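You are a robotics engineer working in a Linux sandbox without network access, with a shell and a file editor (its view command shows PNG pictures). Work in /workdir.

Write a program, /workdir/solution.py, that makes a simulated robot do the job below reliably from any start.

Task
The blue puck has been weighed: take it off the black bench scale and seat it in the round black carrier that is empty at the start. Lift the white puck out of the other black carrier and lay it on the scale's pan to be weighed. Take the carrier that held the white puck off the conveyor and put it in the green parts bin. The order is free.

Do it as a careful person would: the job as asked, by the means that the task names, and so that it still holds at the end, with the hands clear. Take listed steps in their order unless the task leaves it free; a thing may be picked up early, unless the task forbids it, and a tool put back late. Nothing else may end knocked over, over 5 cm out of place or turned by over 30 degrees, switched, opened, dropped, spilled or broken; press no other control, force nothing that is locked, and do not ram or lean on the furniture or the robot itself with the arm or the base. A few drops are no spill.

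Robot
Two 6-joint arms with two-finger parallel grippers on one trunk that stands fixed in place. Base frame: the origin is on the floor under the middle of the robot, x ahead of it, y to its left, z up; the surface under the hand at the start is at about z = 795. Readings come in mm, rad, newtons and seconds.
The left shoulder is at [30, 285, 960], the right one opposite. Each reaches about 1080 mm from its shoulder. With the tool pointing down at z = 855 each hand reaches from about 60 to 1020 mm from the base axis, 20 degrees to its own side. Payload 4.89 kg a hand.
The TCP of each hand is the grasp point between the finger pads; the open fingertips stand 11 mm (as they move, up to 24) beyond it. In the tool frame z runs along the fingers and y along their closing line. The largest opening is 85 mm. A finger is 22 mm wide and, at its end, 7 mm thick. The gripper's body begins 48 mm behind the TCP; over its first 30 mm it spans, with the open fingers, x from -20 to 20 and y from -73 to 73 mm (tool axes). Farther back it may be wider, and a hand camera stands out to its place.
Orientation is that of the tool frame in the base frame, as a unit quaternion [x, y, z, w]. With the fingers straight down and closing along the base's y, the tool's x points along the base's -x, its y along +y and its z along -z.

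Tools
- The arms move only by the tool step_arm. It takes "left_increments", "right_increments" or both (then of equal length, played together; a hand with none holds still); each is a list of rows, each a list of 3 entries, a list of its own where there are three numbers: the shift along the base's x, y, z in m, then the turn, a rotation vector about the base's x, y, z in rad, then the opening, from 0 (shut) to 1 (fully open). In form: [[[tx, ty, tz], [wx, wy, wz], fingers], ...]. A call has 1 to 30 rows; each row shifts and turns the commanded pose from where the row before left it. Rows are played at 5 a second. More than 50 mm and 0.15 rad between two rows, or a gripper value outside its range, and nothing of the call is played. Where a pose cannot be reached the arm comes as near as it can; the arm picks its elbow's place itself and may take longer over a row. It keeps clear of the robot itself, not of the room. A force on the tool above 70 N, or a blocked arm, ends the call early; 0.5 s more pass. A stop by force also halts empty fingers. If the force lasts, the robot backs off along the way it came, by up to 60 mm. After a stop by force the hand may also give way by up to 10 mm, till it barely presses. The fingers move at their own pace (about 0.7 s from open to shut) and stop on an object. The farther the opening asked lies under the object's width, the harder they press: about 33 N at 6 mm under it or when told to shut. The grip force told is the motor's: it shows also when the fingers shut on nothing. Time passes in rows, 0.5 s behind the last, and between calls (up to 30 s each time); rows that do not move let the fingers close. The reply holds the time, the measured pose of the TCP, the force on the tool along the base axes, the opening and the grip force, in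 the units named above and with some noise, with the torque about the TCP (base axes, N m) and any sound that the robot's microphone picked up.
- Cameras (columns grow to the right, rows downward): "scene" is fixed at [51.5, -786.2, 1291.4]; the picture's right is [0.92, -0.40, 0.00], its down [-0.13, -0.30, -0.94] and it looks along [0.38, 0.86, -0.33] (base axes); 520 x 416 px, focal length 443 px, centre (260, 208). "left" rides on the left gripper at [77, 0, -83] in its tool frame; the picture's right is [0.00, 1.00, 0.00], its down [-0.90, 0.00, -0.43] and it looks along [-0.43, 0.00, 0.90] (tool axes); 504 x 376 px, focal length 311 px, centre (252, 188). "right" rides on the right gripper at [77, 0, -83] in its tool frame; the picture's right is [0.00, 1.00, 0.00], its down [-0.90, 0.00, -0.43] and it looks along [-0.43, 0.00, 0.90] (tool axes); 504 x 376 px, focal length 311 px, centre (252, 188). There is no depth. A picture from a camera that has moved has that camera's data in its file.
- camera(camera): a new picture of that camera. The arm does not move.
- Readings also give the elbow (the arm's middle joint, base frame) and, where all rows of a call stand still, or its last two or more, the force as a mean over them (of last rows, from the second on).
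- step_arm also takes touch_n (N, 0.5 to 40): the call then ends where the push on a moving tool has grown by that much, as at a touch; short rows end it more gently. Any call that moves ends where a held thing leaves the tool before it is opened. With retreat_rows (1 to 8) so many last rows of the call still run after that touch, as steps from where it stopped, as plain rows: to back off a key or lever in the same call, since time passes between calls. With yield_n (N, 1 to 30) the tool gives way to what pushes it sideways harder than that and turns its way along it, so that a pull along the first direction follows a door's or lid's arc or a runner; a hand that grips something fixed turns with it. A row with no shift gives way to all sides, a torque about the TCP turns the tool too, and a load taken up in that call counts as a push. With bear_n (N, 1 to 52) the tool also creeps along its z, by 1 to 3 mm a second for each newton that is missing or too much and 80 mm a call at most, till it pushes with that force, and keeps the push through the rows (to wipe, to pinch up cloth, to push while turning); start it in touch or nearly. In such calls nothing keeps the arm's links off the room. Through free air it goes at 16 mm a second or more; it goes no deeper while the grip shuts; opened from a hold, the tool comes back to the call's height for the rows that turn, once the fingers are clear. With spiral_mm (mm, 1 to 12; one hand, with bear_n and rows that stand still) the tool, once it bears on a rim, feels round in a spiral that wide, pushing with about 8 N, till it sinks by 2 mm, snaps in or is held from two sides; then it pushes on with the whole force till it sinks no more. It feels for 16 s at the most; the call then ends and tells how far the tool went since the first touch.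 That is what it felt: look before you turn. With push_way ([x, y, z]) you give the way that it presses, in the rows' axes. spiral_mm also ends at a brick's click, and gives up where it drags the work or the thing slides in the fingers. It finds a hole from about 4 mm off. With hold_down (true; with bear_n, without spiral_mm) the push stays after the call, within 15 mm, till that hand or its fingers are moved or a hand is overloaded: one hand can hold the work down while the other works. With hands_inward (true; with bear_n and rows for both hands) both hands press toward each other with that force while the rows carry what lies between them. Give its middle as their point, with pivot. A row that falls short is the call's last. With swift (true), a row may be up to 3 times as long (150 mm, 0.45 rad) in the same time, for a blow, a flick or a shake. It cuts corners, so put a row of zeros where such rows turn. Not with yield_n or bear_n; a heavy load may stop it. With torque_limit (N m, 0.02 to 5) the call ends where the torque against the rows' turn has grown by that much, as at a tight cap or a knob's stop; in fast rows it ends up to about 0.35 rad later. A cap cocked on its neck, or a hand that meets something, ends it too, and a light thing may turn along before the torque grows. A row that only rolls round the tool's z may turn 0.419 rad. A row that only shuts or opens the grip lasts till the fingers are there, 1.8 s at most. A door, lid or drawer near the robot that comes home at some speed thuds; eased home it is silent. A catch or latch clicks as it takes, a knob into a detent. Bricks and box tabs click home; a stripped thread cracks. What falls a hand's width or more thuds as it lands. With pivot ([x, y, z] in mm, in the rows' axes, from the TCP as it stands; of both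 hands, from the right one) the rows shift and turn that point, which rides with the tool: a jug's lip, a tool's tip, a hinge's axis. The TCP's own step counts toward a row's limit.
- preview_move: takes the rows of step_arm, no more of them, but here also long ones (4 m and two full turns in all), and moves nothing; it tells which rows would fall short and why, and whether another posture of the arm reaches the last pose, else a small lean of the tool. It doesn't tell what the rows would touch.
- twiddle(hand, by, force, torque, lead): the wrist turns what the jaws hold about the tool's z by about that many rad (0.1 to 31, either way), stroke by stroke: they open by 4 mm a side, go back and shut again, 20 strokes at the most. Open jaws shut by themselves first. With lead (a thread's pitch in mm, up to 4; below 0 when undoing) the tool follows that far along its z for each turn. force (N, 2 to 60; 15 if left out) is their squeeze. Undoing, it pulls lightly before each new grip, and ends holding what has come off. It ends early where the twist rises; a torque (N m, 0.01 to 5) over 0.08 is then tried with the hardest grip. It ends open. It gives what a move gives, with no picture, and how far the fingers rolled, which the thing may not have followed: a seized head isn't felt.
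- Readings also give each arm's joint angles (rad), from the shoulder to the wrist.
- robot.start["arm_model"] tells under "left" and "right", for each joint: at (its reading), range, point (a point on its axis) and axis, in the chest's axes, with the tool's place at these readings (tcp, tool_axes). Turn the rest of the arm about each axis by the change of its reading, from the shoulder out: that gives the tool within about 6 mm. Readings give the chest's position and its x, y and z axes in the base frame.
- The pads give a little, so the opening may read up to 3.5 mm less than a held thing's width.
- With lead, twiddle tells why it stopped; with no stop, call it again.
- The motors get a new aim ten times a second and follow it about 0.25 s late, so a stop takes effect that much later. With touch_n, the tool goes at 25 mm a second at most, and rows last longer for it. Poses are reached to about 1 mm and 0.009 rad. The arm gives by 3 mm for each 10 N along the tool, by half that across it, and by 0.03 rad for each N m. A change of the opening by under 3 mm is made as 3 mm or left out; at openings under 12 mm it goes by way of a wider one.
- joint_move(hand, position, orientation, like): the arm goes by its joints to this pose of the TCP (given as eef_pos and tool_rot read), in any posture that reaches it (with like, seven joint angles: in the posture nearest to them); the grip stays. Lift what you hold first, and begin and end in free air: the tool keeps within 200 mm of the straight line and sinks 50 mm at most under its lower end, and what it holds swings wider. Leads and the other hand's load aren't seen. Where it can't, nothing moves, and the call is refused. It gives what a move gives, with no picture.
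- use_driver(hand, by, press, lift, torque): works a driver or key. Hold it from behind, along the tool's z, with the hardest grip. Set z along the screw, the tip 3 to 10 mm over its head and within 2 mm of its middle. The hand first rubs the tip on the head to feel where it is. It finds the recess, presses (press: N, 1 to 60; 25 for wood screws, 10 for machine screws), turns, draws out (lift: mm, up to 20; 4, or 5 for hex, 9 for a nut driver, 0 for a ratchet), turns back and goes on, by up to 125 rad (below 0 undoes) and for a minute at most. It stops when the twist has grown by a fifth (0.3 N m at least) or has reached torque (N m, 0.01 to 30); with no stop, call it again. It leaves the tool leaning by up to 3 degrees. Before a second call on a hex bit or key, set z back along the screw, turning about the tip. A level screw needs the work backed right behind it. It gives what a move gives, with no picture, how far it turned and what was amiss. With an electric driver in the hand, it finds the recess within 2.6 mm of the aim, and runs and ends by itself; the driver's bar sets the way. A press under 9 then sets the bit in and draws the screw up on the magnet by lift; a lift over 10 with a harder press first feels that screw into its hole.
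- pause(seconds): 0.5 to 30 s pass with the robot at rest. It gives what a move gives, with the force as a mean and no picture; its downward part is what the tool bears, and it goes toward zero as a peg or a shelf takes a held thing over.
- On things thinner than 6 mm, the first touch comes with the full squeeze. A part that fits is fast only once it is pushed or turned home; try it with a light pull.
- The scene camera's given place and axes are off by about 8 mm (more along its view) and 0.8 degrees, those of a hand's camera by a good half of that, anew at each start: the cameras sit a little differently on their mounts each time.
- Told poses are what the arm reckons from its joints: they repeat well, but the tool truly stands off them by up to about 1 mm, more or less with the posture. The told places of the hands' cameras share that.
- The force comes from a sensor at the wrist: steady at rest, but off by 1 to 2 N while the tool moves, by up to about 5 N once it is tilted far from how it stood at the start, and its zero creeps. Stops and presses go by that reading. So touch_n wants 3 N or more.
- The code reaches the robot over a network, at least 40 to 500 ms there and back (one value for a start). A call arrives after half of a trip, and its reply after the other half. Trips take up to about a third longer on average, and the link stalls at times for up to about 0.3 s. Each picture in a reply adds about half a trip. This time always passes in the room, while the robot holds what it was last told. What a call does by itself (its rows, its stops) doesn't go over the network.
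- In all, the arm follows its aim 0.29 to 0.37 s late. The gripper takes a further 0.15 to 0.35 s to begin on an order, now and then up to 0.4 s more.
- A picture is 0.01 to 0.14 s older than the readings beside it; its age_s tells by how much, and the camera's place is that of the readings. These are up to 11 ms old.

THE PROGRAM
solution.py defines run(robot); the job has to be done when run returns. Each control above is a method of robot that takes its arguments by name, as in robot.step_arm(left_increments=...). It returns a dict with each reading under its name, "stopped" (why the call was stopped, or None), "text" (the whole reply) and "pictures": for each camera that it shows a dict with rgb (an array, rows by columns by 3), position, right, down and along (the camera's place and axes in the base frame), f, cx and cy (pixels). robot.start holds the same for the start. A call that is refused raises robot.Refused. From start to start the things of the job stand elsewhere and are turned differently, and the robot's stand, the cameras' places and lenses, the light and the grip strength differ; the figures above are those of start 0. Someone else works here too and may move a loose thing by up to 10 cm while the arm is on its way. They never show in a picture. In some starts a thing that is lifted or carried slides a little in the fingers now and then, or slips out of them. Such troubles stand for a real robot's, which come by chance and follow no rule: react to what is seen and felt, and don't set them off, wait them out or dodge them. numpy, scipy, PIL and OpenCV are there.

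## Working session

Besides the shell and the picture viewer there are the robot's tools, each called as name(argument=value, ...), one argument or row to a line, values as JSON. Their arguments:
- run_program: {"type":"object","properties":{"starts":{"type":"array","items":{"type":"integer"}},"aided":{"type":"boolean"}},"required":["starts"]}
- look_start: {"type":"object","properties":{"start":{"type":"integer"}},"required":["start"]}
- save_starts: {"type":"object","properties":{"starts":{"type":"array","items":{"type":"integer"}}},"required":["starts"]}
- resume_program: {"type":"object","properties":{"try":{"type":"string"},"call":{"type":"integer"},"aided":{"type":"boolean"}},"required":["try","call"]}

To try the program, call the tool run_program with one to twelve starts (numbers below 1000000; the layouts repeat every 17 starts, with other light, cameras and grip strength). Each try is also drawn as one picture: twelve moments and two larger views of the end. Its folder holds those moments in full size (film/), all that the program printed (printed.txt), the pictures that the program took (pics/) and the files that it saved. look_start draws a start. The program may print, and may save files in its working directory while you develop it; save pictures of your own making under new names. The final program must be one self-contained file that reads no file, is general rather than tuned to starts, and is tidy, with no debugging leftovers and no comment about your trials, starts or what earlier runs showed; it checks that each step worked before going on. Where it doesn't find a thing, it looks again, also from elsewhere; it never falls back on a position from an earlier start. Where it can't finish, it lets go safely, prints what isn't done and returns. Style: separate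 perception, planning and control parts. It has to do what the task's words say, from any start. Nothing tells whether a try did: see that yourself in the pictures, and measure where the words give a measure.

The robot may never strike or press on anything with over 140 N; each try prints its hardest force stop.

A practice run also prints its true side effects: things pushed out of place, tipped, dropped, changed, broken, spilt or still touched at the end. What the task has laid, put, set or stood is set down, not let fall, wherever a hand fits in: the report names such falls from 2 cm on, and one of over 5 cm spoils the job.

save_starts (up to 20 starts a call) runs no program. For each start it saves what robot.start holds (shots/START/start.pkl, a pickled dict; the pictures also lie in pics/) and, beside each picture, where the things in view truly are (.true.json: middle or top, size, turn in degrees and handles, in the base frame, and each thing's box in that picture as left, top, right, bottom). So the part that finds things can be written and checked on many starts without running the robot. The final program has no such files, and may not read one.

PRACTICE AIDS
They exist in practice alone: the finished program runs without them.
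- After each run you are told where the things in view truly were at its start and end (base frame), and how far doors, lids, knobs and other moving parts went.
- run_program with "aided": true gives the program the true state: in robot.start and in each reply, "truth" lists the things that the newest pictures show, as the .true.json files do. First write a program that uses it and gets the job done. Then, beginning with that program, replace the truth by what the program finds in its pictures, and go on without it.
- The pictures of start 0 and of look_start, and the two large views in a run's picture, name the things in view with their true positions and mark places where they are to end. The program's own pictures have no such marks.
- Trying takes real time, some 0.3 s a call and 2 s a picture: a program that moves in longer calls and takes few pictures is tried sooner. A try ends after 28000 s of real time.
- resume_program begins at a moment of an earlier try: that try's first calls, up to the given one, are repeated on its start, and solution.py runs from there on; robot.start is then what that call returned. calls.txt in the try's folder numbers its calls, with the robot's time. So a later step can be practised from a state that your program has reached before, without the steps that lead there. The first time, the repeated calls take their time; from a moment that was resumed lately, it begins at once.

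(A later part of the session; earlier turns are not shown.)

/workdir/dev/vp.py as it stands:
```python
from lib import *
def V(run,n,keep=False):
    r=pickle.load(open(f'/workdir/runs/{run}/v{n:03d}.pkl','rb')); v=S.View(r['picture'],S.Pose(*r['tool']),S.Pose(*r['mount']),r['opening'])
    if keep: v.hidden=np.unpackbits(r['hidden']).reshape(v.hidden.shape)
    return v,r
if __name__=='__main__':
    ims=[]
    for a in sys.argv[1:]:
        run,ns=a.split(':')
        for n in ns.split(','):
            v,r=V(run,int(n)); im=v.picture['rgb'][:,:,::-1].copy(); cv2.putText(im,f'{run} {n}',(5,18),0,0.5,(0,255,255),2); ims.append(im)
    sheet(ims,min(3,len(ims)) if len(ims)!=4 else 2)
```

run_program(
  starts=[48,49,50,51,52,53,54,55,56,57,58,59],
)

```text
start 48: the program ran to its end; ended at 168 s after 133 calls; force stops 0; side effects: none; picture: runs/028_start48/film.png
truly, at the start (base frame, mm): puck middle [588.0, -85.0, 822.0], turned -90.0 degrees; carrier top [605.0, -278.0, 803.0], turned 99.0 degrees; puck middle [896.0, 164.0, 963.0], turned -90.0 degrees; bench scale pan top [588.0, -85.0, 813.0], turned -90.0 degrees; puck carrier middle [896.0, 164.0, 952.0], turned -90.0 degrees; good bin top [537.0, 370.0, 799.0], turned 21.0 degrees; parts bin middle [537.0, 370.0, 857.0], turned 21.0 degrees; bench scale tare button middle [484.0, -140.0, 814.0], slid to -0.0 (shut 0.0, open 2.0)
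truly, at the end (base frame, mm): puck middle [604.0, -279.0, 812.0], turned -92.0 degrees; carrier top [605.0, -278.0, 803.0], turned 99.0 degrees; puck middle [583.0, -87.0, 822.0], turned -90.0 degrees; bench scale pan top [588.0, -85.0, 813.0], turned -90.0 degrees; puck carrier middle [533.0, 396.0, 805.0], turned -10.0 degrees; good bin top [537.0, 370.0, 799.0], turned 21.0 degrees; stop button middle [789.0, -367.0, 874.0], slid to -0.0 (shut 0.0, open 4.0); parts bin middle [537.0, 370.0, 857.0], turned 21.0 degrees; start button middle [789.0, -305.0, 874.0], slid to -0.0 (shut 0.0, open 4.0); puck carrier middle [605.0, -278.0, 801.0], turned 99.0 degrees
truly, parts that move: bench scale tare button slides from 0 (shut) to 2 (open) mm: -0 at the start, -0 to -0 on the way, -0 at the end; stop button slides from 0 (shut) to 4 (open) mm: -0 at the start, -0 to -0 on the way, -0 at the end; reset button slides from 0 (shut) to 4 (open) mm: -0 at the start, -0 to -0 on the way, -0 at the end; start button slides from 0 (shut) to 4 (open) mm: -0 at the start, -0 to -0 on the way, -0 at the end; direction switch turns from -30 (shut) to 30 (open) degrees: -30 at the start, -30 to -30 on the way, -30 at the end; camera hold switch turns from -30 (shut) to 30 (open) degrees: -30 at the start, -30 to -30 on the way, -30 at the end; zero button slides from 0 (shut) to 4 (open) mm: -0 at the start, -0 to -0 on the way, -0 at the end; jog button slides from 0 (shut) to 4 (open) mm: -0 at the start, -0 to -0 on the way, -0 at the end
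All three steps are done.

start 49: the program ran to its end; ended at 796 s after 519 calls; force stops 0; side effects: none; picture: runs/028_start49/film.png
truly, at the start (base frame, mm): puck middle [588.0, -135.0, 822.0], turned -90.0 degrees; carrier top [370.0, -190.0, 803.0], turned -78.0 degrees; puck middle [896.0, 114.0, 963.0], turned -90.0 degrees; bench scale pan top [588.0, -135.0, 813.0], turned -90.0 degrees; puck carrier middle [896.0, 114.0, 952.0], turned -90.0 degrees; good bin top [414.0, 150.0, 799.0], turned 106.0 degrees; bench scale tare button middle [484.0, -190.0, 814.0], slid to -0.0 (shut 0.0, open 2.0); parts bin middle [414.0, 150.0, 857.0], turned 106.0 degrees; bench scale middle [570.0, -135.0, 804.0], turned -90.0 degrees; puck carrier middle [370.0, -190.0, 801.0], turned -78.0 degrees; start button middle [789.0, -355.0, 874.0], slid to -0.0 (shut 0.0, open 4.0); stop button middle [789.0, -417.0, 874.0], slid to -0.0 (shut 0.0, open 4.0)
truly, at the end (base frame, mm): puck middle [369.0, -189.0, 812.0], turned -94.0 degrees; carrier top [370.0, -190.0, 803.0], turned -78.0 degrees; puck middle [588.0, -137.0, 822.0], turned -86.0 degrees; bench scale pan top [588.0, -135.0, 813.0], turned -90.0 degrees; puck carrier middle [772.0, 91.0, 801.0], turned -99.0 degrees; good bin top [414.0, 150.0, 799.0], turned 106.0 degrees; stop button middle [789.0, -417.0, 874.0], slid to -0.0 (shut 0.0, open 4.0); reset button middle [789.0, -479.0, 874.0], slid to -0.0 (shut 0.0, open 4.0); start button middle [789.0, -355.0, 874.0], slid to -0.0 (shut 0.0, open 4.0); parts bin middle [414.0, 150.0, 857.0], turned 106.0 degrees; jog button middle [789.0, -541.0, 874.0], slid to -0.0 (shut 0.0, open 4.0); read button middle [789.0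, -603.0, 874.0], slid to -0.0 (shut 0.0, open 4.0)
truly, parts that move: bench scale tare button slides from 0 (shut) to 2 (open) mm: -0 at the start, -0 to -0 on the way, -0 at the end; start button slides from 0 (shut) to 4 (open) mm: -0 at the start, -0 to -0 on the way, -0 at the end; stop button slides from 0 (shut) to 4 (open) mm: -0 at the start, -0 to -0 on the way, -0 at the end; reset button slides from 0 (shut) to 4 (open) mm: -0 at the start, -0 to -0 on the way, -0 at the end; jog button slides from 0 (shut) to 4 (open) mm: -0 at the start, -0 to -0 on the way, -0 at the end; read button slides from 0 (shut) to 4 (open) mm: -0 at the start, -0 to -0 on the way, -0 at the end; direction switch turns from -30 (shut) to 30 (open) degrees: -30 at the start, -30 to -30 on the way, -30 at the end; camera hold switch turns from -30 (shut) to 30 (open) degrees: -30 at the start, -30 to -30 on the way, -30 at the end
Setback: the conveyor's carrier slipped out of the fingers.
Setback: the fingers met something on their way down to the conveyor's carrier.
Setback: the fingers met something on their way down to the conveyor's carrier.
Setback: the fingers met something on their way down to the conveyor's carrier.
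Setback: the fingers met something on their way down to the conveyor's carrier.
Setback: the fingers met something on their way down to the conveyor's carrier.
Setback: the fingers met something on their way down to the conveyor's carrier.
Setback: the fingers met something on their way down to the conveyor's carrier.
Setback: the fingers met something on their way down to the conveyor's carrier.
Setback: the fingers met something on their way down to the conveyor's carrier.
Setback: the fingers met something on their way down to the conveyor's carrier.
Setback: the fingers met something on their way down to the conveyor's carrier.
Setback: the fingers met something on their way down to the conveyor's carrier.
Setback: the fingers met something on their way down to the conveyor's carrier.
Setback: the fingers met something on their way down to the conveyor's carrier.
Setback: the fingers met something on their way down to the conveyor's carrier.
Setback: the fingers met something on their way down to the conveyor's carrier.
Setback: the fingers met something on their way down to the conveyor's carrier.
Setback: the fingers met something on their way down to the conveyor's carrier.
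Setback: the fingers met something on their way down to the conveyor's carrier.
Setback: the fingers met something on their way down to the conveyor's carrier.
Setback: the fingers met something on their way down to the conveyor's carrier.
Setback: the fingers met something on their way down to the conveyor's carrier.
Setback: the fingers met something on their way down to the conveyor's carrier.
Not done: putting the conveyor's carrier in the bin.

start 50: the program ran to its end; ended at 195 s after 143 calls; force stops 0; side effects: none; picture: runs/028_start50/film.png
truly, at the start (base frame, mm): puck middle [488.0, -135.0, 822.0], turned -90.0 degrees; carrier top [423.0, -389.0, 803.0], turned 54.0 degrees; puck middle [796.0, 114.0, 963.0], turned -90.0 degrees; bench scale pan top [488.0, -135.0, 813.0], turned -90.0 degrees; puck carrier middle [796.0, 114.0, 952.0], turned -90.0 degrees; start button middle [689.0, -355.0, 874.0], slid to -0.0 (shut 0.0, open 4.0); parts bin middle [304.0, 110.0, 857.0], turned -143.0 degrees; stop button middle [689.0, -417.0, 874.0], slid to -0.0 (shut 0.0, open 4.0); bench scale tare button middle [384.0, -190.0, 814.0], slid to -0.0 (shut 0.0, open 2.0); bench scale middle [470.0, -135.0, 804.0], turned -90.0 degrees; puck carrier middle [423.0, -389.0, 801.0], turned 54.0 degrees; reset button middle [689.0, -479.0, 874.0], slid to -0.0 (shut 0.0, open 4.0); direction switch middle [790.0, -370.0, 881.0], turned to -30.0 degrees (shut -30.0, open 30.0)
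truly, at the end (base frame, mm): puck middle [423.0, -389.0, 812.0], turned -90.0 degrees; carrier top [423.0, -389.0, 803.0], turned 54.0 degrees; puck middle [489.0, -138.0, 822.0], turned -92.0 degrees; bench scale pan top [488.0, -135.0, 813.0], turned -90.0 degrees; puck carrier middle [262.0, 130.0, 805.0], turned -149.0 degrees; good bin top [302.0, 108.0, 799.0], turned -142.0 degrees; reset button middle [689.0, -479.0, 874.0], slid to -0.0 (shut 0.0, open 4.0); start button middle [689.0, -355.0, 874.0], slid to -0.0 (shut 0.0, open 4.0); puck carrier middle [423.0, -389.0, 801.0], turned 54.0 degrees; jog button middle [689.0, -541.0, 874.0], slid to -0.0 (shut 0.0, open 4.0); parts bin middle [302.0, 108.0, 857.0], turned -142.0 degrees; read button middle [689.0, -603.0, 874.0], slid to -0.0 (shut 0.0, open 4.0)
truly, parts that move: start button slides from 0 (shut) to 4 (open) mm: -0 at the start, -0 to -0 on the way, -0 at the end; stop button slides from 0 (shut) to 4 (open) mm: -0 at the start, -0 to -0 on the way, -0 at the end; bench scale tare button slides from 0 (shut) to 2 (open) mm: -0 at the start, -0 to -0 on the way, -0 at the end; reset button slides from 0 (shut) to 4 (open) mm: -0 at the start, -0 to -0 on the way, -0 at the end; direction switch turns from -30 (shut) to 30 (open) degrees: -30 at the start, -30 to -30 on the way, -30 at the end; jog button slides from 0 (shut) to 4 (open) mm: -0 at the start, -0 to -0 on the way, -0 at the end; read button slides from 0 (shut) to 4 (open) mm: -0 at the start, -0 to -0 on the way, -0 at the end; camera hold switch turns from -30 (shut) to 30 (open) degrees: -30 at the start, -30 to -30 on the way, -30 at the end
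Setback: the conveyor's carrier slipped out of the fingers.
Setback: the conveyor's carrier slipped out of the fingers.
All three steps are done.

start 51: the program ran to its end; ended at 185 s after 124 calls; force stops 0; side effects: none; picture: runs/028_start51/film.png
truly, at the start (base frame, mm): puck middle [488.0, -135.0, 822.0], turned -90.0 degrees; carrier top [266.0, -159.0, 803.0], turned 57.0 degrees; puck middle [796.0, 114.0, 963.0], turned -90.0 degrees; bench scale pan top [488.0, -135.0, 813.0], turned -90.0 degrees; puck carrier middle [796.0, 114.0, 952.0], turned -90.0 degrees; start button middle [689.0, -355.0, 874.0], slid to -0.0 (shut 0.0, open 4.0); stop button middle [689.0, -417.0, 874.0], slid to -0.0 (shut 0.0, open 4.0); reset button middle [689.0, -479.0, 874.0], slid to -0.0 (shut 0.0, open 4.0); direction switch middle [790.0, -370.0, 881.0], turned to -30.0 degrees (shut -30.0, open 30.0); parts bin middle [332.0, 181.0, 857.0], turned -175.0 degrees; jog button middle [689.0, -541.0, 874.0], slid to -0.0 (shut 0.0, open 4.0); bench scale tare button middle [384.0, -190.0, 814.0], slid to -0.0 (shut 0.0, open 2.0); camera hold switch middle [790.0, -465.0, 881.0], turned to -30.0 degrees (shut -30.0, open 30.0); bench scale middle [470.0, -135.0, 804.0], turned -90.0 degrees; read button middle [689.0, -603.0, 874.0], slid to -0.0 (shut 0.0, open 4.0)
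truly, at the end (base frame, mm): puck middle [266.0, -159.0, 812.0], turned -90.0 degrees; carrier top [266.0, -159.0, 803.0], turned 57.0 degrees; puck middle [488.0, -139.0, 822.0], turned -90.0 degrees; bench scale pan top [488.0, -135.0, 813.0], turned -90.0 degrees; puck carrier middle [345.0, 154.0, 805.0], turned -143.0 degrees; good bin top [332.0, 181.0, 799.0], turned -175.0 degrees; parts bin middle [332.0, 181.0, 857.0], turned -175.0 degrees; start button middle [689.0, -355.0, 874.0], slid to -0.0 (shut 0.0, open 4.0)
truly, parts that move: start button slides from 0 (shut) to 4 (open) mm: -0 at the start, -0 to -0 on the way, -0 at the end; stop button slides from 0 (shut) to 4 (open) mm: -0 at the start, -0 to -0 on the way, -0 at the end; reset button slides from 0 (shut) to 4 (open) mm: -0 at the start, -0 to -0 on the way, -0 at the end; direction switch turns from -30 (shut) to 30 (open) degrees: -30 at the start, -30 to -30 on the way, -30 at the end; jog button slides from 0 (shut) to 4 (open) mm: -0 at the start, -0 to -0 on the way, -0 at the end; bench scale tare button slides from 0 (shut) to 2 (open) mm: -0 at the start, -0 to -0 on the way, -0 at the end; camera hold switch turns from -30 (shut) to 30 (open) degrees: -30 at the start, -30 to -30 on the way, -30 at the end; read button slides from 0 (shut) to 4 (open) mm: -0 at the start, -0 to -0 on the way, -0 at the end
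All three steps are done.

start 52: the program ran to its end; ended at 186 s after 126 calls; force stops 0; side effects: none; picture: runs/028_start52/film.png
truly, at the start (base frame, mm): puck middle [538.0, -35.0, 822.0], turned -90.0 degrees; carrier top [451.0, -211.0, 803.0], turned -15.0 degrees; puck middle [846.0, 214.0, 963.0], turned -90.0 degrees; bench scale pan top [538.0, -35.0, 813.0], turned -90.0 degrees; puck carrier middle [846.0, 214.0, 952.0], turned -90.0 degrees; good bin top [486.0, 321.0, 799.0], turned -37.0 degrees; bench scale tare button middle [434.0, -90.0, 814.0], slid to -0.0 (shut 0.0, open 2.0); puck carrier middle [451.0, -211.0, 801.0], turned -15.0 degrees; parts bin middle [486.0, 321.0, 857.0], turned -37.0 degrees; bench scale middle [520.0, -35.0, 804.0], turned -90.0 degrees; start button middle [739.0, -255.0, 874.0], slid to -0.0 (shut 0.0, open 4.0)
truly, at the end (base frame, mm): puck middle [450.0, -211.0, 812.0], turned -92.0 degrees; carrier top [451.0, -211.0, 803.0], turned -15.0 degrees; puck middle [536.0, -33.0, 822.0], turned -90.0 degrees; bench scale pan top [538.0, -35.0, 813.0], turned -90.0 degrees; puck carrier middle [486.0, 307.0, 805.0], turned 175.0 degrees; good bin top [486.0, 321.0, 799.0], turned -37.0 degrees; parts bin middle [486.0, 321.0, 857.0], turned -37.0 degrees; start button middle [739.0, -255.0, 874.0], slid to -0.0 (shut 0.0, open 4.0); puck carrier middle [451.0, -211.0, 801.0], turned -15.0 degrees
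truly, parts that move: bench scale tare button slides from 0 (shut) to 2 (open) mm: -0 at the start, -0 to -0 on the way, -0 at the end; start button slides from 0 (shut) to 4 (open) mm: -0 at the start, -0 to -0 on the way, -0 at the end; stop button slides from 0 (shut) to 4 (open) mm: -0 at the start, -0 to -0 on the way, -0 at the end; reset button slides from 0 (shut) to 4 (open) mm: -0 at the start, -0 to -0 on the way, -0 at the end; direction switch turns from -30 (shut) to 30 (open) degrees: -30 at the start, -30 to -30 on the way, -30 at the end; camera hold switch turns from -30 (shut) to 30 (open) degrees: -30 at the start, -30 to -30 on the way, -30 at the end
All three steps are done.

start 53: the program ran to its end; ended at 210 s after 137 calls; force stops 0; side effects: none; picture: runs/028_start53/film.png
truly, at the start (base frame, mm): puck middle [538.0, -135.0, 822.0], turned -90.0 degrees; carrier top [617.0, -356.0, 803.0], turned 138.0 degrees; puck middle [846.0, 114.0, 963.0], turned -90.0 degrees; bench scale pan top [538.0, -135.0, 813.0], turned -90.0 degrees; puck carrier middle [846.0, 114.0, 952.0], turned -90.0 degrees; good bin top [435.0, 261.0, 799.0], turned 18.0 degrees; parts bin middle [435.0, 261.0, 857.0], turned 18.0 degrees; bench scale tare button middle [434.0, -190.0, 814.0], slid to -0.0 (shut 0.0, open 2.0); bench scale middle [520.0, -135.0, 804.0], turned -90.0 degrees
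truly, at the end (base frame, mm): puck middle [616.0, -355.0, 812.0], turned -90.0 degrees; carrier top [617.0, -356.0, 803.0], turned 138.0 degrees; puck middle [538.0, -139.0, 822.0], turned -90.0 degrees; bench scale pan top [538.0, -135.0, 813.0], turned -90.0 degrees; puck carrier middle [452.0, 235.0, 805.0], turned -130.0 degrees; good bin top [435.0, 261.0, 799.0], turned 18.0 degrees; parts bin middle [435.0, 261.0, 857.0], turned 18.0 degrees; stop button middle [739.0, -417.0, 874.0], slid to -0.0 (shut 0.0, open 4.0); reset button middle [739.0, -479.0, 874.0], slid to -0.0 (shut 0.0, open 4.0); start button middle [739.0, -355.0, 874.0], slid to -0.0 (shut 0.0, open 4.0); jog button middle [739.0, -541.0, 874.0], slid to -0.0 (shut 0.0, open 4.0); puck carrier middle [617.0, -356.0, 801.0], turned 138.0 degrees; read button middle [739.0, -603.0, 874.0], slid to -0.0 (shut 0.0, open 4.0)
truly, parts that move: bench scale tare button slides from 0 (shut) to 2 (open) mm: -0 at the start, -0 to -0 on the way, -0 at the end; stop button slides from 0 (shut) to 4 (open) mm: -0 at the start, -0 to -0 on the way, -0 at the end; reset button slides from 0 (shut) to 4 (open) mm: -0 at the start, -0 to -0 on the way, -0 at the end; start button slides from 0 (shut) to 4 (open) mm: -0 at the start, -0 to -0 on the way, -0 at the end; jog button slides from 0 (shut) to 4 (open) mm: -0 at the start, -0 to -0 on the way, -0 at the end; read button slides from 0 (shut) to 4 (open) mm: -0 at the start, -0 to -0 on the way, -0 at the end; direction switch turns from -30 (shut) to 30 (open) degrees: -30 at the start, -30 to -30 on the way, -30 at the end; camera hold switch turns from -30 (shut) to 30 (open) degrees: -30 at the start, -30 to -30 on the way, -30 at the end
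All three steps are done.

start 54: the program ran to its end; ended at 148 s after 127 calls; force stops 0; side effects: none; picture: runs/028_start54/film.png
truly, at the start (base frame, mm): puck middle [538.0, -85.0, 822.0], turned -90.0 degrees; carrier top [483.0, -320.0, 803.0], turned -7.0 degrees; puck middle [846.0, 164.0, 963.0], turned -90.0 degrees; bench scale pan top [538.0, -85.0, 813.0], turned -90.0 degrees; puck carrier middle [846.0, 164.0, 952.0], turned -90.0 degrees; good bin top [488.0, 154.0, 799.0], turned -163.0 degrees; parts bin middle [488.0, 154.0, 857.0], turned -163.0 degrees; start button middle [739.0, -305.0, 874.0], slid to -0.0 (shut 0.0, open 4.0); bench scale tare button middle [434.0, -140.0, 814.0], slid to -0.0 (shut 0.0, open 2.0); puck carrier middle [483.0, -320.0, 801.0], turned -7.0 degrees; stop button middle [739.0, -367.0, 874.0], slid to -0.0 (shut 0.0, open 4.0); bench scale middle [520.0, -85.0, 804.0], turned -90.0 degrees
truly, at the end (base frame, mm): puck middle [482.0, -321.0, 812.0], turned -90.0 degrees; carrier top [483.0, -320.0, 803.0], turned -7.0 degrees; puck middle [538.0, -83.0, 822.0], turned -90.0 degrees; bench scale pan top [538.0, -85.0, 813.0], turned -90.0 degrees; puck carrier middle [499.0, 125.0, 805.0], turned -140.0 degrees; good bin top [488.0, 154.0, 799.0], turned -163.0 degrees; parts bin middle [488.0, 154.0, 857.0], turned -163.0 degrees; stop button middle [739.0, -367.0, 874.0], slid to -0.0 (shut 0.0, open 4.0); reset button middle [739.0, -429.0, 874.0], slid to -0.0 (shut 0.0, open 4.0); start button middle [739.0, -305.0, 874.0], slid to -0.0 (shut 0.0, open 4.0); puck carrier middle [483.0, -320.0, 801.0], turned -7.0 degrees
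truly, parts that move: start button slides from 0 (shut) to 4 (open) mm: -0 at the start, -0 to -0 on the way, -0 at the end; bench scale tare button slides from 0 (shut) to 2 (open) mm: -0 at the start, -0 to -0 on the way, -0 at the end; stop button slides from 0 (shut) to 4 (open) mm: -0 at the start, -0 to -0 on the way, -0 at the end; reset button slides from 0 (shut) to 4 (open) mm: -0 at the start, -0 to -0 on the way, -0 at the end; direction switch turns from -30 (shut) to 30 (open) degrees: -30 at the start, -30 to -30 on the way, -30 at the end; camera hold switch turns from -30 (shut) to 30 (open) degrees: -30 at the start, -30 to -30 on the way, -30 at the end; zero button slides from 0 (shut) to 4 (open) mm: -0 at the start, -0 to -0 on the way, -0 at the end
All three steps are done.

start 55: the program ran to its end; ended at 161 s after 124 calls; force stops 0; side effects: none; picture: runs/028_start55/film.png
truly, at the start (base frame, mm): puck middle [538.0, -35.0, 822.0], turned -90.0 degrees; carrier top [428.0, -229.0, 803.0], turned 11.0 degrees; puck middle [846.0, 214.0, 963.0], turned -90.0 degrees; bench scale pan top [538.0, -35.0, 813.0], turned -90.0 degrees; puck carrier middle [846.0, 214.0, 952.0], turned -90.0 degrees; good bin top [465.0, 367.0, 799.0], turned 145.0 degrees; parts bin middle [465.0, 367.0, 857.0], turned 145.0 degrees; start button middle [739.0, -255.0, 874.0], slid to -0.0 (shut 0.0, open 4.0); stop button middle [739.0, -317.0, 874.0], slid to -0.0 (shut 0.0, open 4.0); puck carrier middle [428.0, -229.0, 801.0], turned 11.0 degrees; bench scale tare button middle [434.0, -90.0, 814.0], slid to -0.0 (shut 0.0, open 2.0); reset button middle [739.0, -379.0, 874.0], slid to -0.0 (shut 0.0, open 4.0);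 bench scale middle [520.0, -35.0, 804.0], turned -90.0 degrees
truly, at the end (base frame, mm): puck middle [428.0, -229.0, 812.0], turned -90.0 degrees; carrier top [428.0, -229.0, 803.0], turned 11.0 degrees; puck middle [539.0, -33.0, 822.0], turned -90.0 degrees; bench scale pan top [538.0, -35.0, 813.0], turned -90.0 degrees; puck carrier middle [455.0, 340.0, 805.0], turned 177.0 degrees; good bin top [465.0, 367.0, 799.0], turned 145.0 degrees; parts bin middle [465.0, 367.0, 857.0], turned 145.0 degrees; stop button middle [739.0, -317.0, 874.0], slid to -0.0 (shut 0.0, open 4.0); reset button middle [739.0, -379.0, 874.0], slid to -0.0 (shut 0.0, open 4.0); start button middle [739.0, -255.0, 874.0], slid to -0.0 (shut 0.0, open 4.0); jog button middle [739.0, -441.0, 874.0], slid to -0.0 (shut 0.0, open 4.0); puck carrier middle [428.0, -229.0, 801.0], turned 11.0 degrees; read button middle [739.0, -503.0, 874.0], slid to -0.0 (shut 0.0, open 4.0)
truly, parts that move: start button slides from 0 (shut) to 4 (open) mm: -0 at the start, -0 to -0 on the way, -0 at the end; stop button slides from 0 (shut) to 4 (open) mm: -0 at the start, -0 to -0 on the way, -0 at the end; bench scale tare button slides from 0 (shut) to 2 (open) mm: -0 at the start, -0 to -0 on the way, -0 at the end; reset button slides from 0 (shut) to 4 (open) mm: -0 at the start, -0 to -0 on the way, -0 at the end; jog button slides from 0 (shut) to 4 (open) mm: -0 at the start, -0 to -0 on the way, -0 at the end; read button slides from 0 (shut) to 4 (open) mm: -0 at the start, -0 to -0 on the way, -0 at the end; direction switch turns from -30 (shut) to 30 (open) degrees: -30 at the start, -30 to -30 on the way, -30 at the end; camera hold switch turns from -30 (shut) to 30 (open) degrees: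 -30 at the start, -30 to -30 on the way, -30 at the end
All three steps are done.

start 56: the program ran to its end; ended at 181 s after 143 calls; force stops 0; side effects: none; picture: runs/028_start56/film.png
truly, at the start (base frame, mm): puck middle [588.0, -85.0, 822.0], turned -90.0 degrees; carrier top [688.0, -290.0, 803.0], turned 123.0 degrees; puck middle [896.0, 164.0, 963.0], turned -90.0 degrees; bench scale pan top [588.0, -85.0, 813.0], turned -90.0 degrees; puck carrier middle [896.0, 164.0, 952.0], turned -90.0 degrees; good bin top [485.0, 375.0, 799.0], turned -174.0 degrees; bench scale tare button middle [484.0, -140.0, 814.0], slid to -0.0 (shut 0.0, open 2.0); parts bin middle [485.0, 375.0, 857.0], turned -174.0 degrees; bench scale middle [570.0, -85.0, 804.0], turned -90.0 degrees; puck carrier middle [688.0, -290.0, 801.0], turned 123.0 degrees; start button middle [789.0, -305.0, 874.0], slid to -0.0 (shut 0.0, open 4.0); stop button middle [789.0, -367.0, 874.0], slid to -0.0 (shut 0.0, open 4.0)
truly, at the end (base frame, mm): puck middle [688.0, -290.0, 812.0], turned -90.0 degrees; carrier top [688.0, -290.0, 803.0], turned 123.0 degrees; puck middle [592.0, -83.0, 822.0], turned -106.0 degrees; bench scale pan top [588.0, -85.0, 813.0], turned -90.0 degrees; puck carrier middle [496.0, 356.0, 805.0], turned -143.0 degrees; good bin top [485.0, 375.0, 799.0], turned -174.0 degrees; parts bin middle [485.0, 375.0, 857.0], turned -174.0 degrees; start button middle [789.0, -305.0, 874.0], slid to -0.0 (shut 0.0, open 4.0); puck carrier middle [688.0, -290.0, 801.0], turned 123.0 degrees
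truly, parts that move: bench scale tare button slides from 0 (shut) to 2 (open) mm: -0 at the start, -0 to -0 on the way, -0 at the end; start button slides from 0 (shut) to 4 (open) mm: -0 at the start, -0 to -0 on the way, -0 at the end; stop button slides from 0 (shut) to 4 (open) mm: -0 at the start, -0 to -0 on the way, -0 at the end; reset button slides from 0 (shut) to 4 (open) mm: -0 at the start, -0 to -0 on the way, -0 at the end; direction switch turns from -30 (shut) to 30 (open) degrees: -30 at the start, -30 to -30 on the way, -30 at the end; camera hold switch turns from -30 (shut) to 30 (open) degrees: -30 at the start, -30 to -30 on the way, -30 at the end; speed dial turns from -60 (shut) to 60 (open) degrees: 0 at the start, 0 to 0 on the way, 0 at the end; zero button slides from 0 (shut) to 4 (open) mm: -0 at the start, -0 to -0 on the way, -0 at the end
Setback: the white puck slipped out of the fingers.
Setback: the conveyor's carrier slipped out of the fingers.
All three steps are done.

start 57: the program ran to its end; ended at 166 s after 126 calls; force stops 0; side effects: none; picture: runs/028_start57/film.png
truly, at the start (base frame, mm): puck middle [588.0, -85.0, 822.0], turned -90.0 degrees; carrier top [606.0, -272.0, 803.0], turned -81.0 degrees; puck middle [896.0, 164.0, 963.0], turned -90.0 degrees; bench scale pan top [588.0, -85.0, 813.0], turned -90.0 degrees; puck carrier middle [896.0, 164.0, 952.0], turned -90.0 degrees; good bin top [487.0, 167.0, 799.0], turned 57.0 degrees; bench scale tare button middle [484.0, -140.0, 814.0], slid to -0.0 (shut 0.0, open 2.0); puck carrier middle [606.0, -272.0, 801.0], turned -81.0 degrees; bench scale middle [570.0, -85.0, 804.0], turned -90.0 degrees; start button middle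 [789.0, -305.0, 874.0], slid to -0.0 (shut 0.0, open 4.0); parts bin middle [487.0, 167.0, 857.0], turned 57.0 degrees; stop button middle [789.0, -367.0, 874.0], slid to -0.0 (shut 0.0, open 4.0)
truly, at the end (base frame, mm): puck middle [606.0, -272.0, 812.0], turned -90.0 degrees; carrier top [606.0, -272.0, 803.0], turned -81.0 degrees; puck middle [590.0, -85.0, 822.0], turned -90.0 degrees; bench scale pan top [588.0, -85.0, 813.0], turned -90.0 degrees; puck carrier middle [514.0, 154.0, 805.0], turned -93.0 degrees; good bin top [487.0, 167.0, 799.0], turned 57.0 degrees; parts bin middle [487.0, 167.0, 857.0], turned 57.0 degrees; stop button middle [789.0, -367.0, 874.0], slid to -0.0 (shut 0.0, open 4.0); reset button middle [789.0, -429.0, 874.0], slid to -0.0 (shut 0.0, open 4.0); start button middle [789.0, -305.0, 874.0], slid to -0.0 (shut 0.0, open 4.0); puck carrier middle [606.0, -272.0, 801.0], turned -81.0 degrees
truly, parts that move: bench scale tare button slides from 0 (shut) to 2 (open) mm: -0 at the start, -0 to -0 on the way, -0 at the end; start button slides from 0 (shut) to 4 (open) mm: -0 at the start, -0 to -0 on the way, -0 at the end; stop button slides from 0 (shut) to 4 (open) mm: -0 at the start, -0 to -0 on the way, -0 at the end; reset button slides from 0 (shut) to 4 (open) mm: -0 at the start, -0 to -0 on the way, -0 at the end; direction switch turns from -30 (shut) to 30 (open) degrees: -30 at the start, -30 to -30 on the way, -30 at the end; camera hold switch turns from -30 (shut) to 30 (open) degrees: -30 at the start, -30 to -30 on the way, -30 at the end
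All three steps are done.

start 58: the program ran to its end; ended at 178 s after 146 calls; force stops 0; side effects: none; picture: runs/028_start58/film.png
truly, at the start (base frame, mm): puck middle [538.0, -35.0, 822.0], turned -90.0 degrees; carrier top [484.0, -203.0, 803.0], turned 0.0 degrees; puck middle [846.0, 214.0, 963.0], turned -90.0 degrees; bench scale pan top [538.0, -35.0, 813.0], turned -90.0 degrees; puck carrier middle [846.0, 214.0, 952.0], turned -90.0 degrees; good bin top [395.0, 380.0, 799.0], turned -2.0 degrees; bench scale tare button middle [434.0, -90.0, 814.0], slid to -0.0 (shut 0.0, open 2.0); parts bin middle [395.0, 380.0, 857.0], turned -2.0 degrees
truly, at the end (base frame, mm): puck middle [484.0, -203.0, 812.0], turned -88.0 degrees; carrier top [484.0, -203.0, 803.0], turned 0.0 degrees; puck middle [538.0, -35.0, 822.0], turned -95.0 degrees; bench scale pan top [538.0, -35.0, 813.0], turned -90.0 degrees; puck carrier middle [403.0, 383.0, 805.0], turned -150.0 degrees; good bin top [395.0, 380.0, 799.0], turned -2.0 degrees; start button middle [739.0, -255.0, 874.0], slid to -0.0 (shut 0.0, open 4.0); parts bin middle [395.0, 380.0, 857.0], turned -2.0 degrees; puck carrier middle [484.0, -203.0, 801.0], turned 0.0 degrees
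truly, parts that move: bench scale tare button slides from 0 (shut) to 2 (open) mm: -0 at the start, -0 to -0 on the way, -0 at the end; stop button slides from 0 (shut) to 4 (open) mm: -0 at the start, -0 to -0 on the way, -0 at the end; reset button slides from 0 (shut) to 4 (open) mm: -0 at the start, -0 to -0 on the way, -0 at the end; start button slides from 0 (shut) to 4 (open) mm: -0 at the start, -0 to -0 on the way, -0 at the end; direction switch turns from -30 (shut) to 30 (open) degrees: -30 at the start, -30 to -30 on the way, -30 at the end; camera hold switch turns from -30 (shut) to 30 (open) degrees: -30 at the start, -30 to -30 on the way, -30 at the end; speed dial turns from -60 (shut) to 60 (open) degrees: 0 at the start, 0 to 0 on the way, 0 at the end
Setback: the blue puck slipped out of the fingers.
All three steps are done.

start 59: the program ran to its end; ended at 152 s after 125 calls; force stops 0; side effects: none; picture: runs/028_start59/film.png
truly, at the start (base frame, mm): puck middle [538.0, -85.0, 822.0], turned -90.0 degrees; carrier top [576.0, -272.0, 803.0], turned -52.0 degrees; puck middle [846.0, 164.0, 963.0], turned -90.0 degrees; bench scale pan top [538.0, -85.0, 813.0], turned -90.0 degrees; puck carrier middle [846.0, 164.0, 952.0], turned -90.0 degrees; good bin top [470.0, 171.0, 799.0], turned 16.0 degrees; parts bin middle [470.0, 171.0, 857.0], turned 16.0 degrees; bench scale tare button middle [434.0, -140.0, 814.0], slid to -0.0 (shut 0.0, open 2.0); bench scale middle [520.0, -85.0, 804.0], turned -90.0 degrees; puck carrier middle [576.0, -272.0, 801.0], turned -52.0 degrees
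truly, at the end (base frame, mm): puck middle [575.0, -272.0, 812.0], turned -90.0 degrees; carrier top [576.0, -272.0, 803.0], turned -52.0 degrees; puck middle [538.0, -86.0, 822.0], turned -90.0 degrees; bench scale pan top [538.0, -85.0, 813.0], turned -90.0 degrees; puck carrier middle [478.0, 173.0, 805.0], turned -133.0 degrees; good bin top [470.0, 171.0, 799.0], turned 16.0 degrees; parts bin middle [470.0, 171.0, 857.0], turned 16.0 degrees; stop button middle [739.0, -367.0, 874.0], slid to -0.0 (shut 0.0, open 4.0); reset button middle [739.0, -429.0, 874.0], slid to -0.0 (shut 0.0, open 4.0); start button middle [739.0, -305.0, 874.0], slid to -0.0 (shut 0.0, open 4.0); puck carrier middle [576.0, -272.0, 801.0], turned -52.0 degrees
truly, parts that move: bench scale tare button slides from 0 (shut) to 2 (open) mm: -0 at the start, -0 to -0 on the way, -0 at the end; stop button slides from 0 (shut) to 4 (open) mm: -0 at the start, -0 to -0 on the way, -0 at the end; reset button slides from 0 (shut) to 4 (open) mm: -0 at the start, -0 to -0 on the way, -0 at the end; start button slides from 0 (shut) to 4 (open) mm: -0 at the start, -0 to -0 on the way, -0 at the end; read button slides from 0 (shut) to 4 (open) mm: -0 at the start, -0 to -0 on the way, -0 at the end; direction switch turns from -30 (shut) to 30 (open) degrees: -30 at the start, -30 to -30 on the way, -30 at the end; camera hold switch turns from -30 (shut) to 30 (open) degrees: -30 at the start, -30 to -30 on the way, -30 at the end; zero button slides from 0 (shut) to 4 (open) mm: -0 at the start, -0 to -0 on the way, -0 at the end
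All three steps are done.
```

```bash
cd /workdir
awk '/carrier slipped/{c++} c>=1' runs/028_start49/log.txt | cut -c1-200 | head -48; grep -B3 "carrier slipped" runs/028_start49/log.txt | cut -c1-170
```

```text
PRINT Setback: the conveyor's carrier slipped out of the fingers.
96 t121.9 left 1  [674.6, 81.4, 1002.6] yaw 71 tip 4 F [-0.1, 0.3, 0.0] o 20.0 
97 pause {'seconds': 1.0} 
99 t127.1 left 11  [719.6, 70.1, 1002.8] yaw 0 tip 0 F [-0.5, 0.6, 0.1] o 20.0 
100 t129.0 left 1  [719.6, 70.2, 1002.9] yaw 0 tip 0 F [-0.2, 0.7, -0.2] o 84.8 
101 PIC 19 left [719.7, 70.4, 1003.0]  | 
   spot conveyor's carrier [772.4, 91.9, 801.0] tilt 0 sup 0.88 1.5s
103 t132.3 left 2  [777.2, 93.6, 1001.8] yaw 0 tip 0 F [-0.7, -0.2, -0.4] o 84.8 
104 PIC 20 left [777.5, 94.0, 1001.4]  | 
   spot conveyor's carrier [773.2, 91.7, 800.2] tilt 0 sup 0.83 0.1s
106 t135.9 left 10  [386.2, 154.0, 1184.9] yaw 0 tip 0 F [-0.2, 1.2, 0.0] o 84.8 
107 PIC 21 left [386.5, 154.1, 1184.9]  | 
   spot bin [416.9, 152.2, 795.0] yaw 16.7 0.0s
108 t139.0 left 1  [386.6, 153.8, 1185.1] yaw 0 tip 0 F [-0.3, 1.5, 0.3] o 24.7 
110 t142.7 left 13  [741.3, 123.7, 862.8] yaw 30 tip 20 F [1.9, 2.6, 1.6] o 24.7 
111 PIC 22 left [741.4, 124.2, 862.9]  | 
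   spot conveyor's carrier [773.9, 92.4, 799.4] tilt 0 sup 0.85 0.1s
112 t144.2 left 1  [742.0, 124.6, 860.4] yaw 30 tip 20 F [2.1, 2.4, 1.0] o 24.7 
113 t147.2 left 13 {'touch_n': 4.0} [742.3, 124.4, 832.9] yaw 30 tip 20 F [2.1, 2.2, 2.4] o 24.7 stopped in row 12 (left hand): the force on the tool changed by as much as was a
PRINT Setback: the fingers met something on their way down to the conveyor's carrier.
114 t148.3 left 1  [742.2, 124.6, 852.9] yaw 30 tip 20 F [1.6, 2.1, 1.2] o 24.7 
116 t151.4 left 10  [779.0, 93.9, 1000.8] yaw 0 tip 0 F [-0.5, 1.2, 0.3] o 24.7 
117 t153.7 left 1  [779.1, 94.0, 1000.6] yaw 0 tip 0 F [-0.4, 1.0, 0.4] o 84.8 
118 PIC 23 left [779.3, 94.2, 1000.3]  | 
   spot conveyor's carrier [773.2, 91.7, 799.8] tilt 0 sup 0.86 0.1s
120 t157.4 left 10  [386.3, 154.0, 1185.0] yaw 0 tip 0 F [0.3, 0.7, -0.5] o 84.8 
121 PIC 24 left [386.5, 154.0, 1184.9]  | 
   spot bin [416.9, 152.2, 795.0] yaw 16.7 0.0s
123 t161.7 left 14  [573.0, 168.0, 1212.3] yaw -90 tip 29 F [-1.8, 0.4, 0.7] o 84.8 
124 t164.1 left 1  [572.9, 168.1, 1212.3] yaw -90 tip 29 F [-2.0, -0.2, 0.5] o 25.2 
126 t169.2 left 20  [741.9, 124.9, 862.0] yaw 30 tip 20 F [1.9, 2.5, 1.5] o 25.2 
127 PIC 25 left [742.2, 125.4, 862.0]  | 
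   spot conveyor's carrier [774.3, 92.3, 799.3] tilt 0 sup 0.89 0.1s
128 t170.6 left 1  [742.5, 124.0, 860.0] yaw 30 tip 19 F [1.6, 2.1, 1.6] o 25.2 
129 t173.8 left 13 {'touch_n': 4.0} [741.7, 124.7, 832.8] yaw 30 tip 20 F [2.4, 2.2, 1.6] o 25.2 stopped in row 12 (left hand): the force on the tool changed by as much as was a
PRINT Setback: the fingers met something on their way down to the conveyor's carrier.
130 t174.9 left 1  [741.6, 124.7, 853.0] yaw 30 tip 20 F [1.5, 2.0, 0.6] o 25.2 
132 t178.1 left 10  [779.5, 94.2, 1000.0] yaw 0 tip 0 F [-0.6, 0.4, 0.1] o 25.2 
133 t179.9 left 1  [779.3, 94.5, 1000.0] yaw 0 tip 0 F [-0.3, 0.7, 0.0] o 85.3 
134 PIC 26 left [779.3, 94.8, 1000.1]  | 
   spot conveyor's carrier [773.0, 91.9, 799.9] tilt 0 sup 0.86 0.1s
136 t183.5 left 10  [386.5, 153.8, 1184.6] yaw 0 tip 0 F [-0.4, 0.7, 0.3] o 85.3 
137 PIC 27 left [387.0, 153.7, 1184.8]  | 
   spot bin [416.9, 152.2, 795.0] yaw 16.7 0.0s
139 t187.8 left 14  [573.2, 167.2, 1213.0] yaw -90 tip 29 F [-1.8, -0.2, 0.5] o 85.3 
140 t190.4 left 1  [573.0, 167.3, 1213.0] yaw -90 tip 29 F [-1.8, 0.1, 0.4] o 24.7 
142 t195.5 left 20  [740.7, 124.2, 861.7] yaw 30 tip 20 F [2.1, 2.1, 1.3] o 24.7 
143 PIC 28 left [740.7, 124.5, 861.7]  | 
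92 t114.0 left 1  [857.2, 136.0, 976.8] yaw 60 tip 0 F [-0.2, 0.7, 0.0] o 11.2 
93 t115.3 left 2  [856.9, 136.0, 996.4] yaw 60 tip 0 F [-0.5, 0.8, -1.6] o 11.2 
95 t120.4 left 21  [674.7, 81.6, 1002.7] yaw 71 tip 4 F [-0.6, 0.6, 0.0] o 0.0 stopped in row 9 (left hand): the held thing left the tool; the commanded pose i
PRINT Setback: the conveyor's carrier slipped out of the fingers.
```

```bash
cd /workdir/dev; python3 vp.py 028_start49:19,20,22,25; ls ../runs/028_start49 | head -5; grep "touch_n" ../runs/028_start49/log.txt | tail -22 | cut -c1-110 | head -8
```

```text
calls.txt
film
film.png
log.txt
pics
129 t173.8 left 13 {'touch_n': 4.0} [741.7, 124.7, 832.8] yaw 30 tip 20 F [2.4, 2.2, 1.6] o 25.2 stopped in ro
145 t200.0 left 13 {'touch_n': 4.0} [742.0, 124.3, 833.0] yaw 30 tip 20 F [2.2, 1.6, 2.4] o 24.7 stopped in ro
161 t226.4 left 13 {'touch_n': 4.0} [743.4, 124.4, 833.0] yaw 30 tip 20 F [2.1, 2.1, 3.1] o 24.7 stopped in ro
177 t253.1 left 13 {'touch_n': 4.0} [742.7, 123.9, 832.9] yaw 30 tip 20 F [2.4, 2.8, 2.6] o 25.2 stopped in ro
193 t279.0 left 13 {'touch_n': 4.0} [743.0, 124.4, 832.9] yaw 30 tip 20 F [1.7, 2.5, 2.6] o 25.2 stopped in ro
209 t305.3 left 13 {'touch_n': 4.0} [743.1, 124.3, 833.0] yaw 30 tip 20 F [2.8, 1.8, 2.2] o 25.2 stopped in ro
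247 t358.7 left 13 {'touch_n': 4.0} [743.3, 125.6, 832.9] yaw 30 tip 20 F [2.9, 2.6, 3.0] o 25.2 stopped in ro
263 t385.3 left 13 {'touch_n': 4.0} [742.8, 124.4, 832.8] yaw 30 tip 20 F [2.9, 1.9, 2.5] o 24.7 stopped in ro
```

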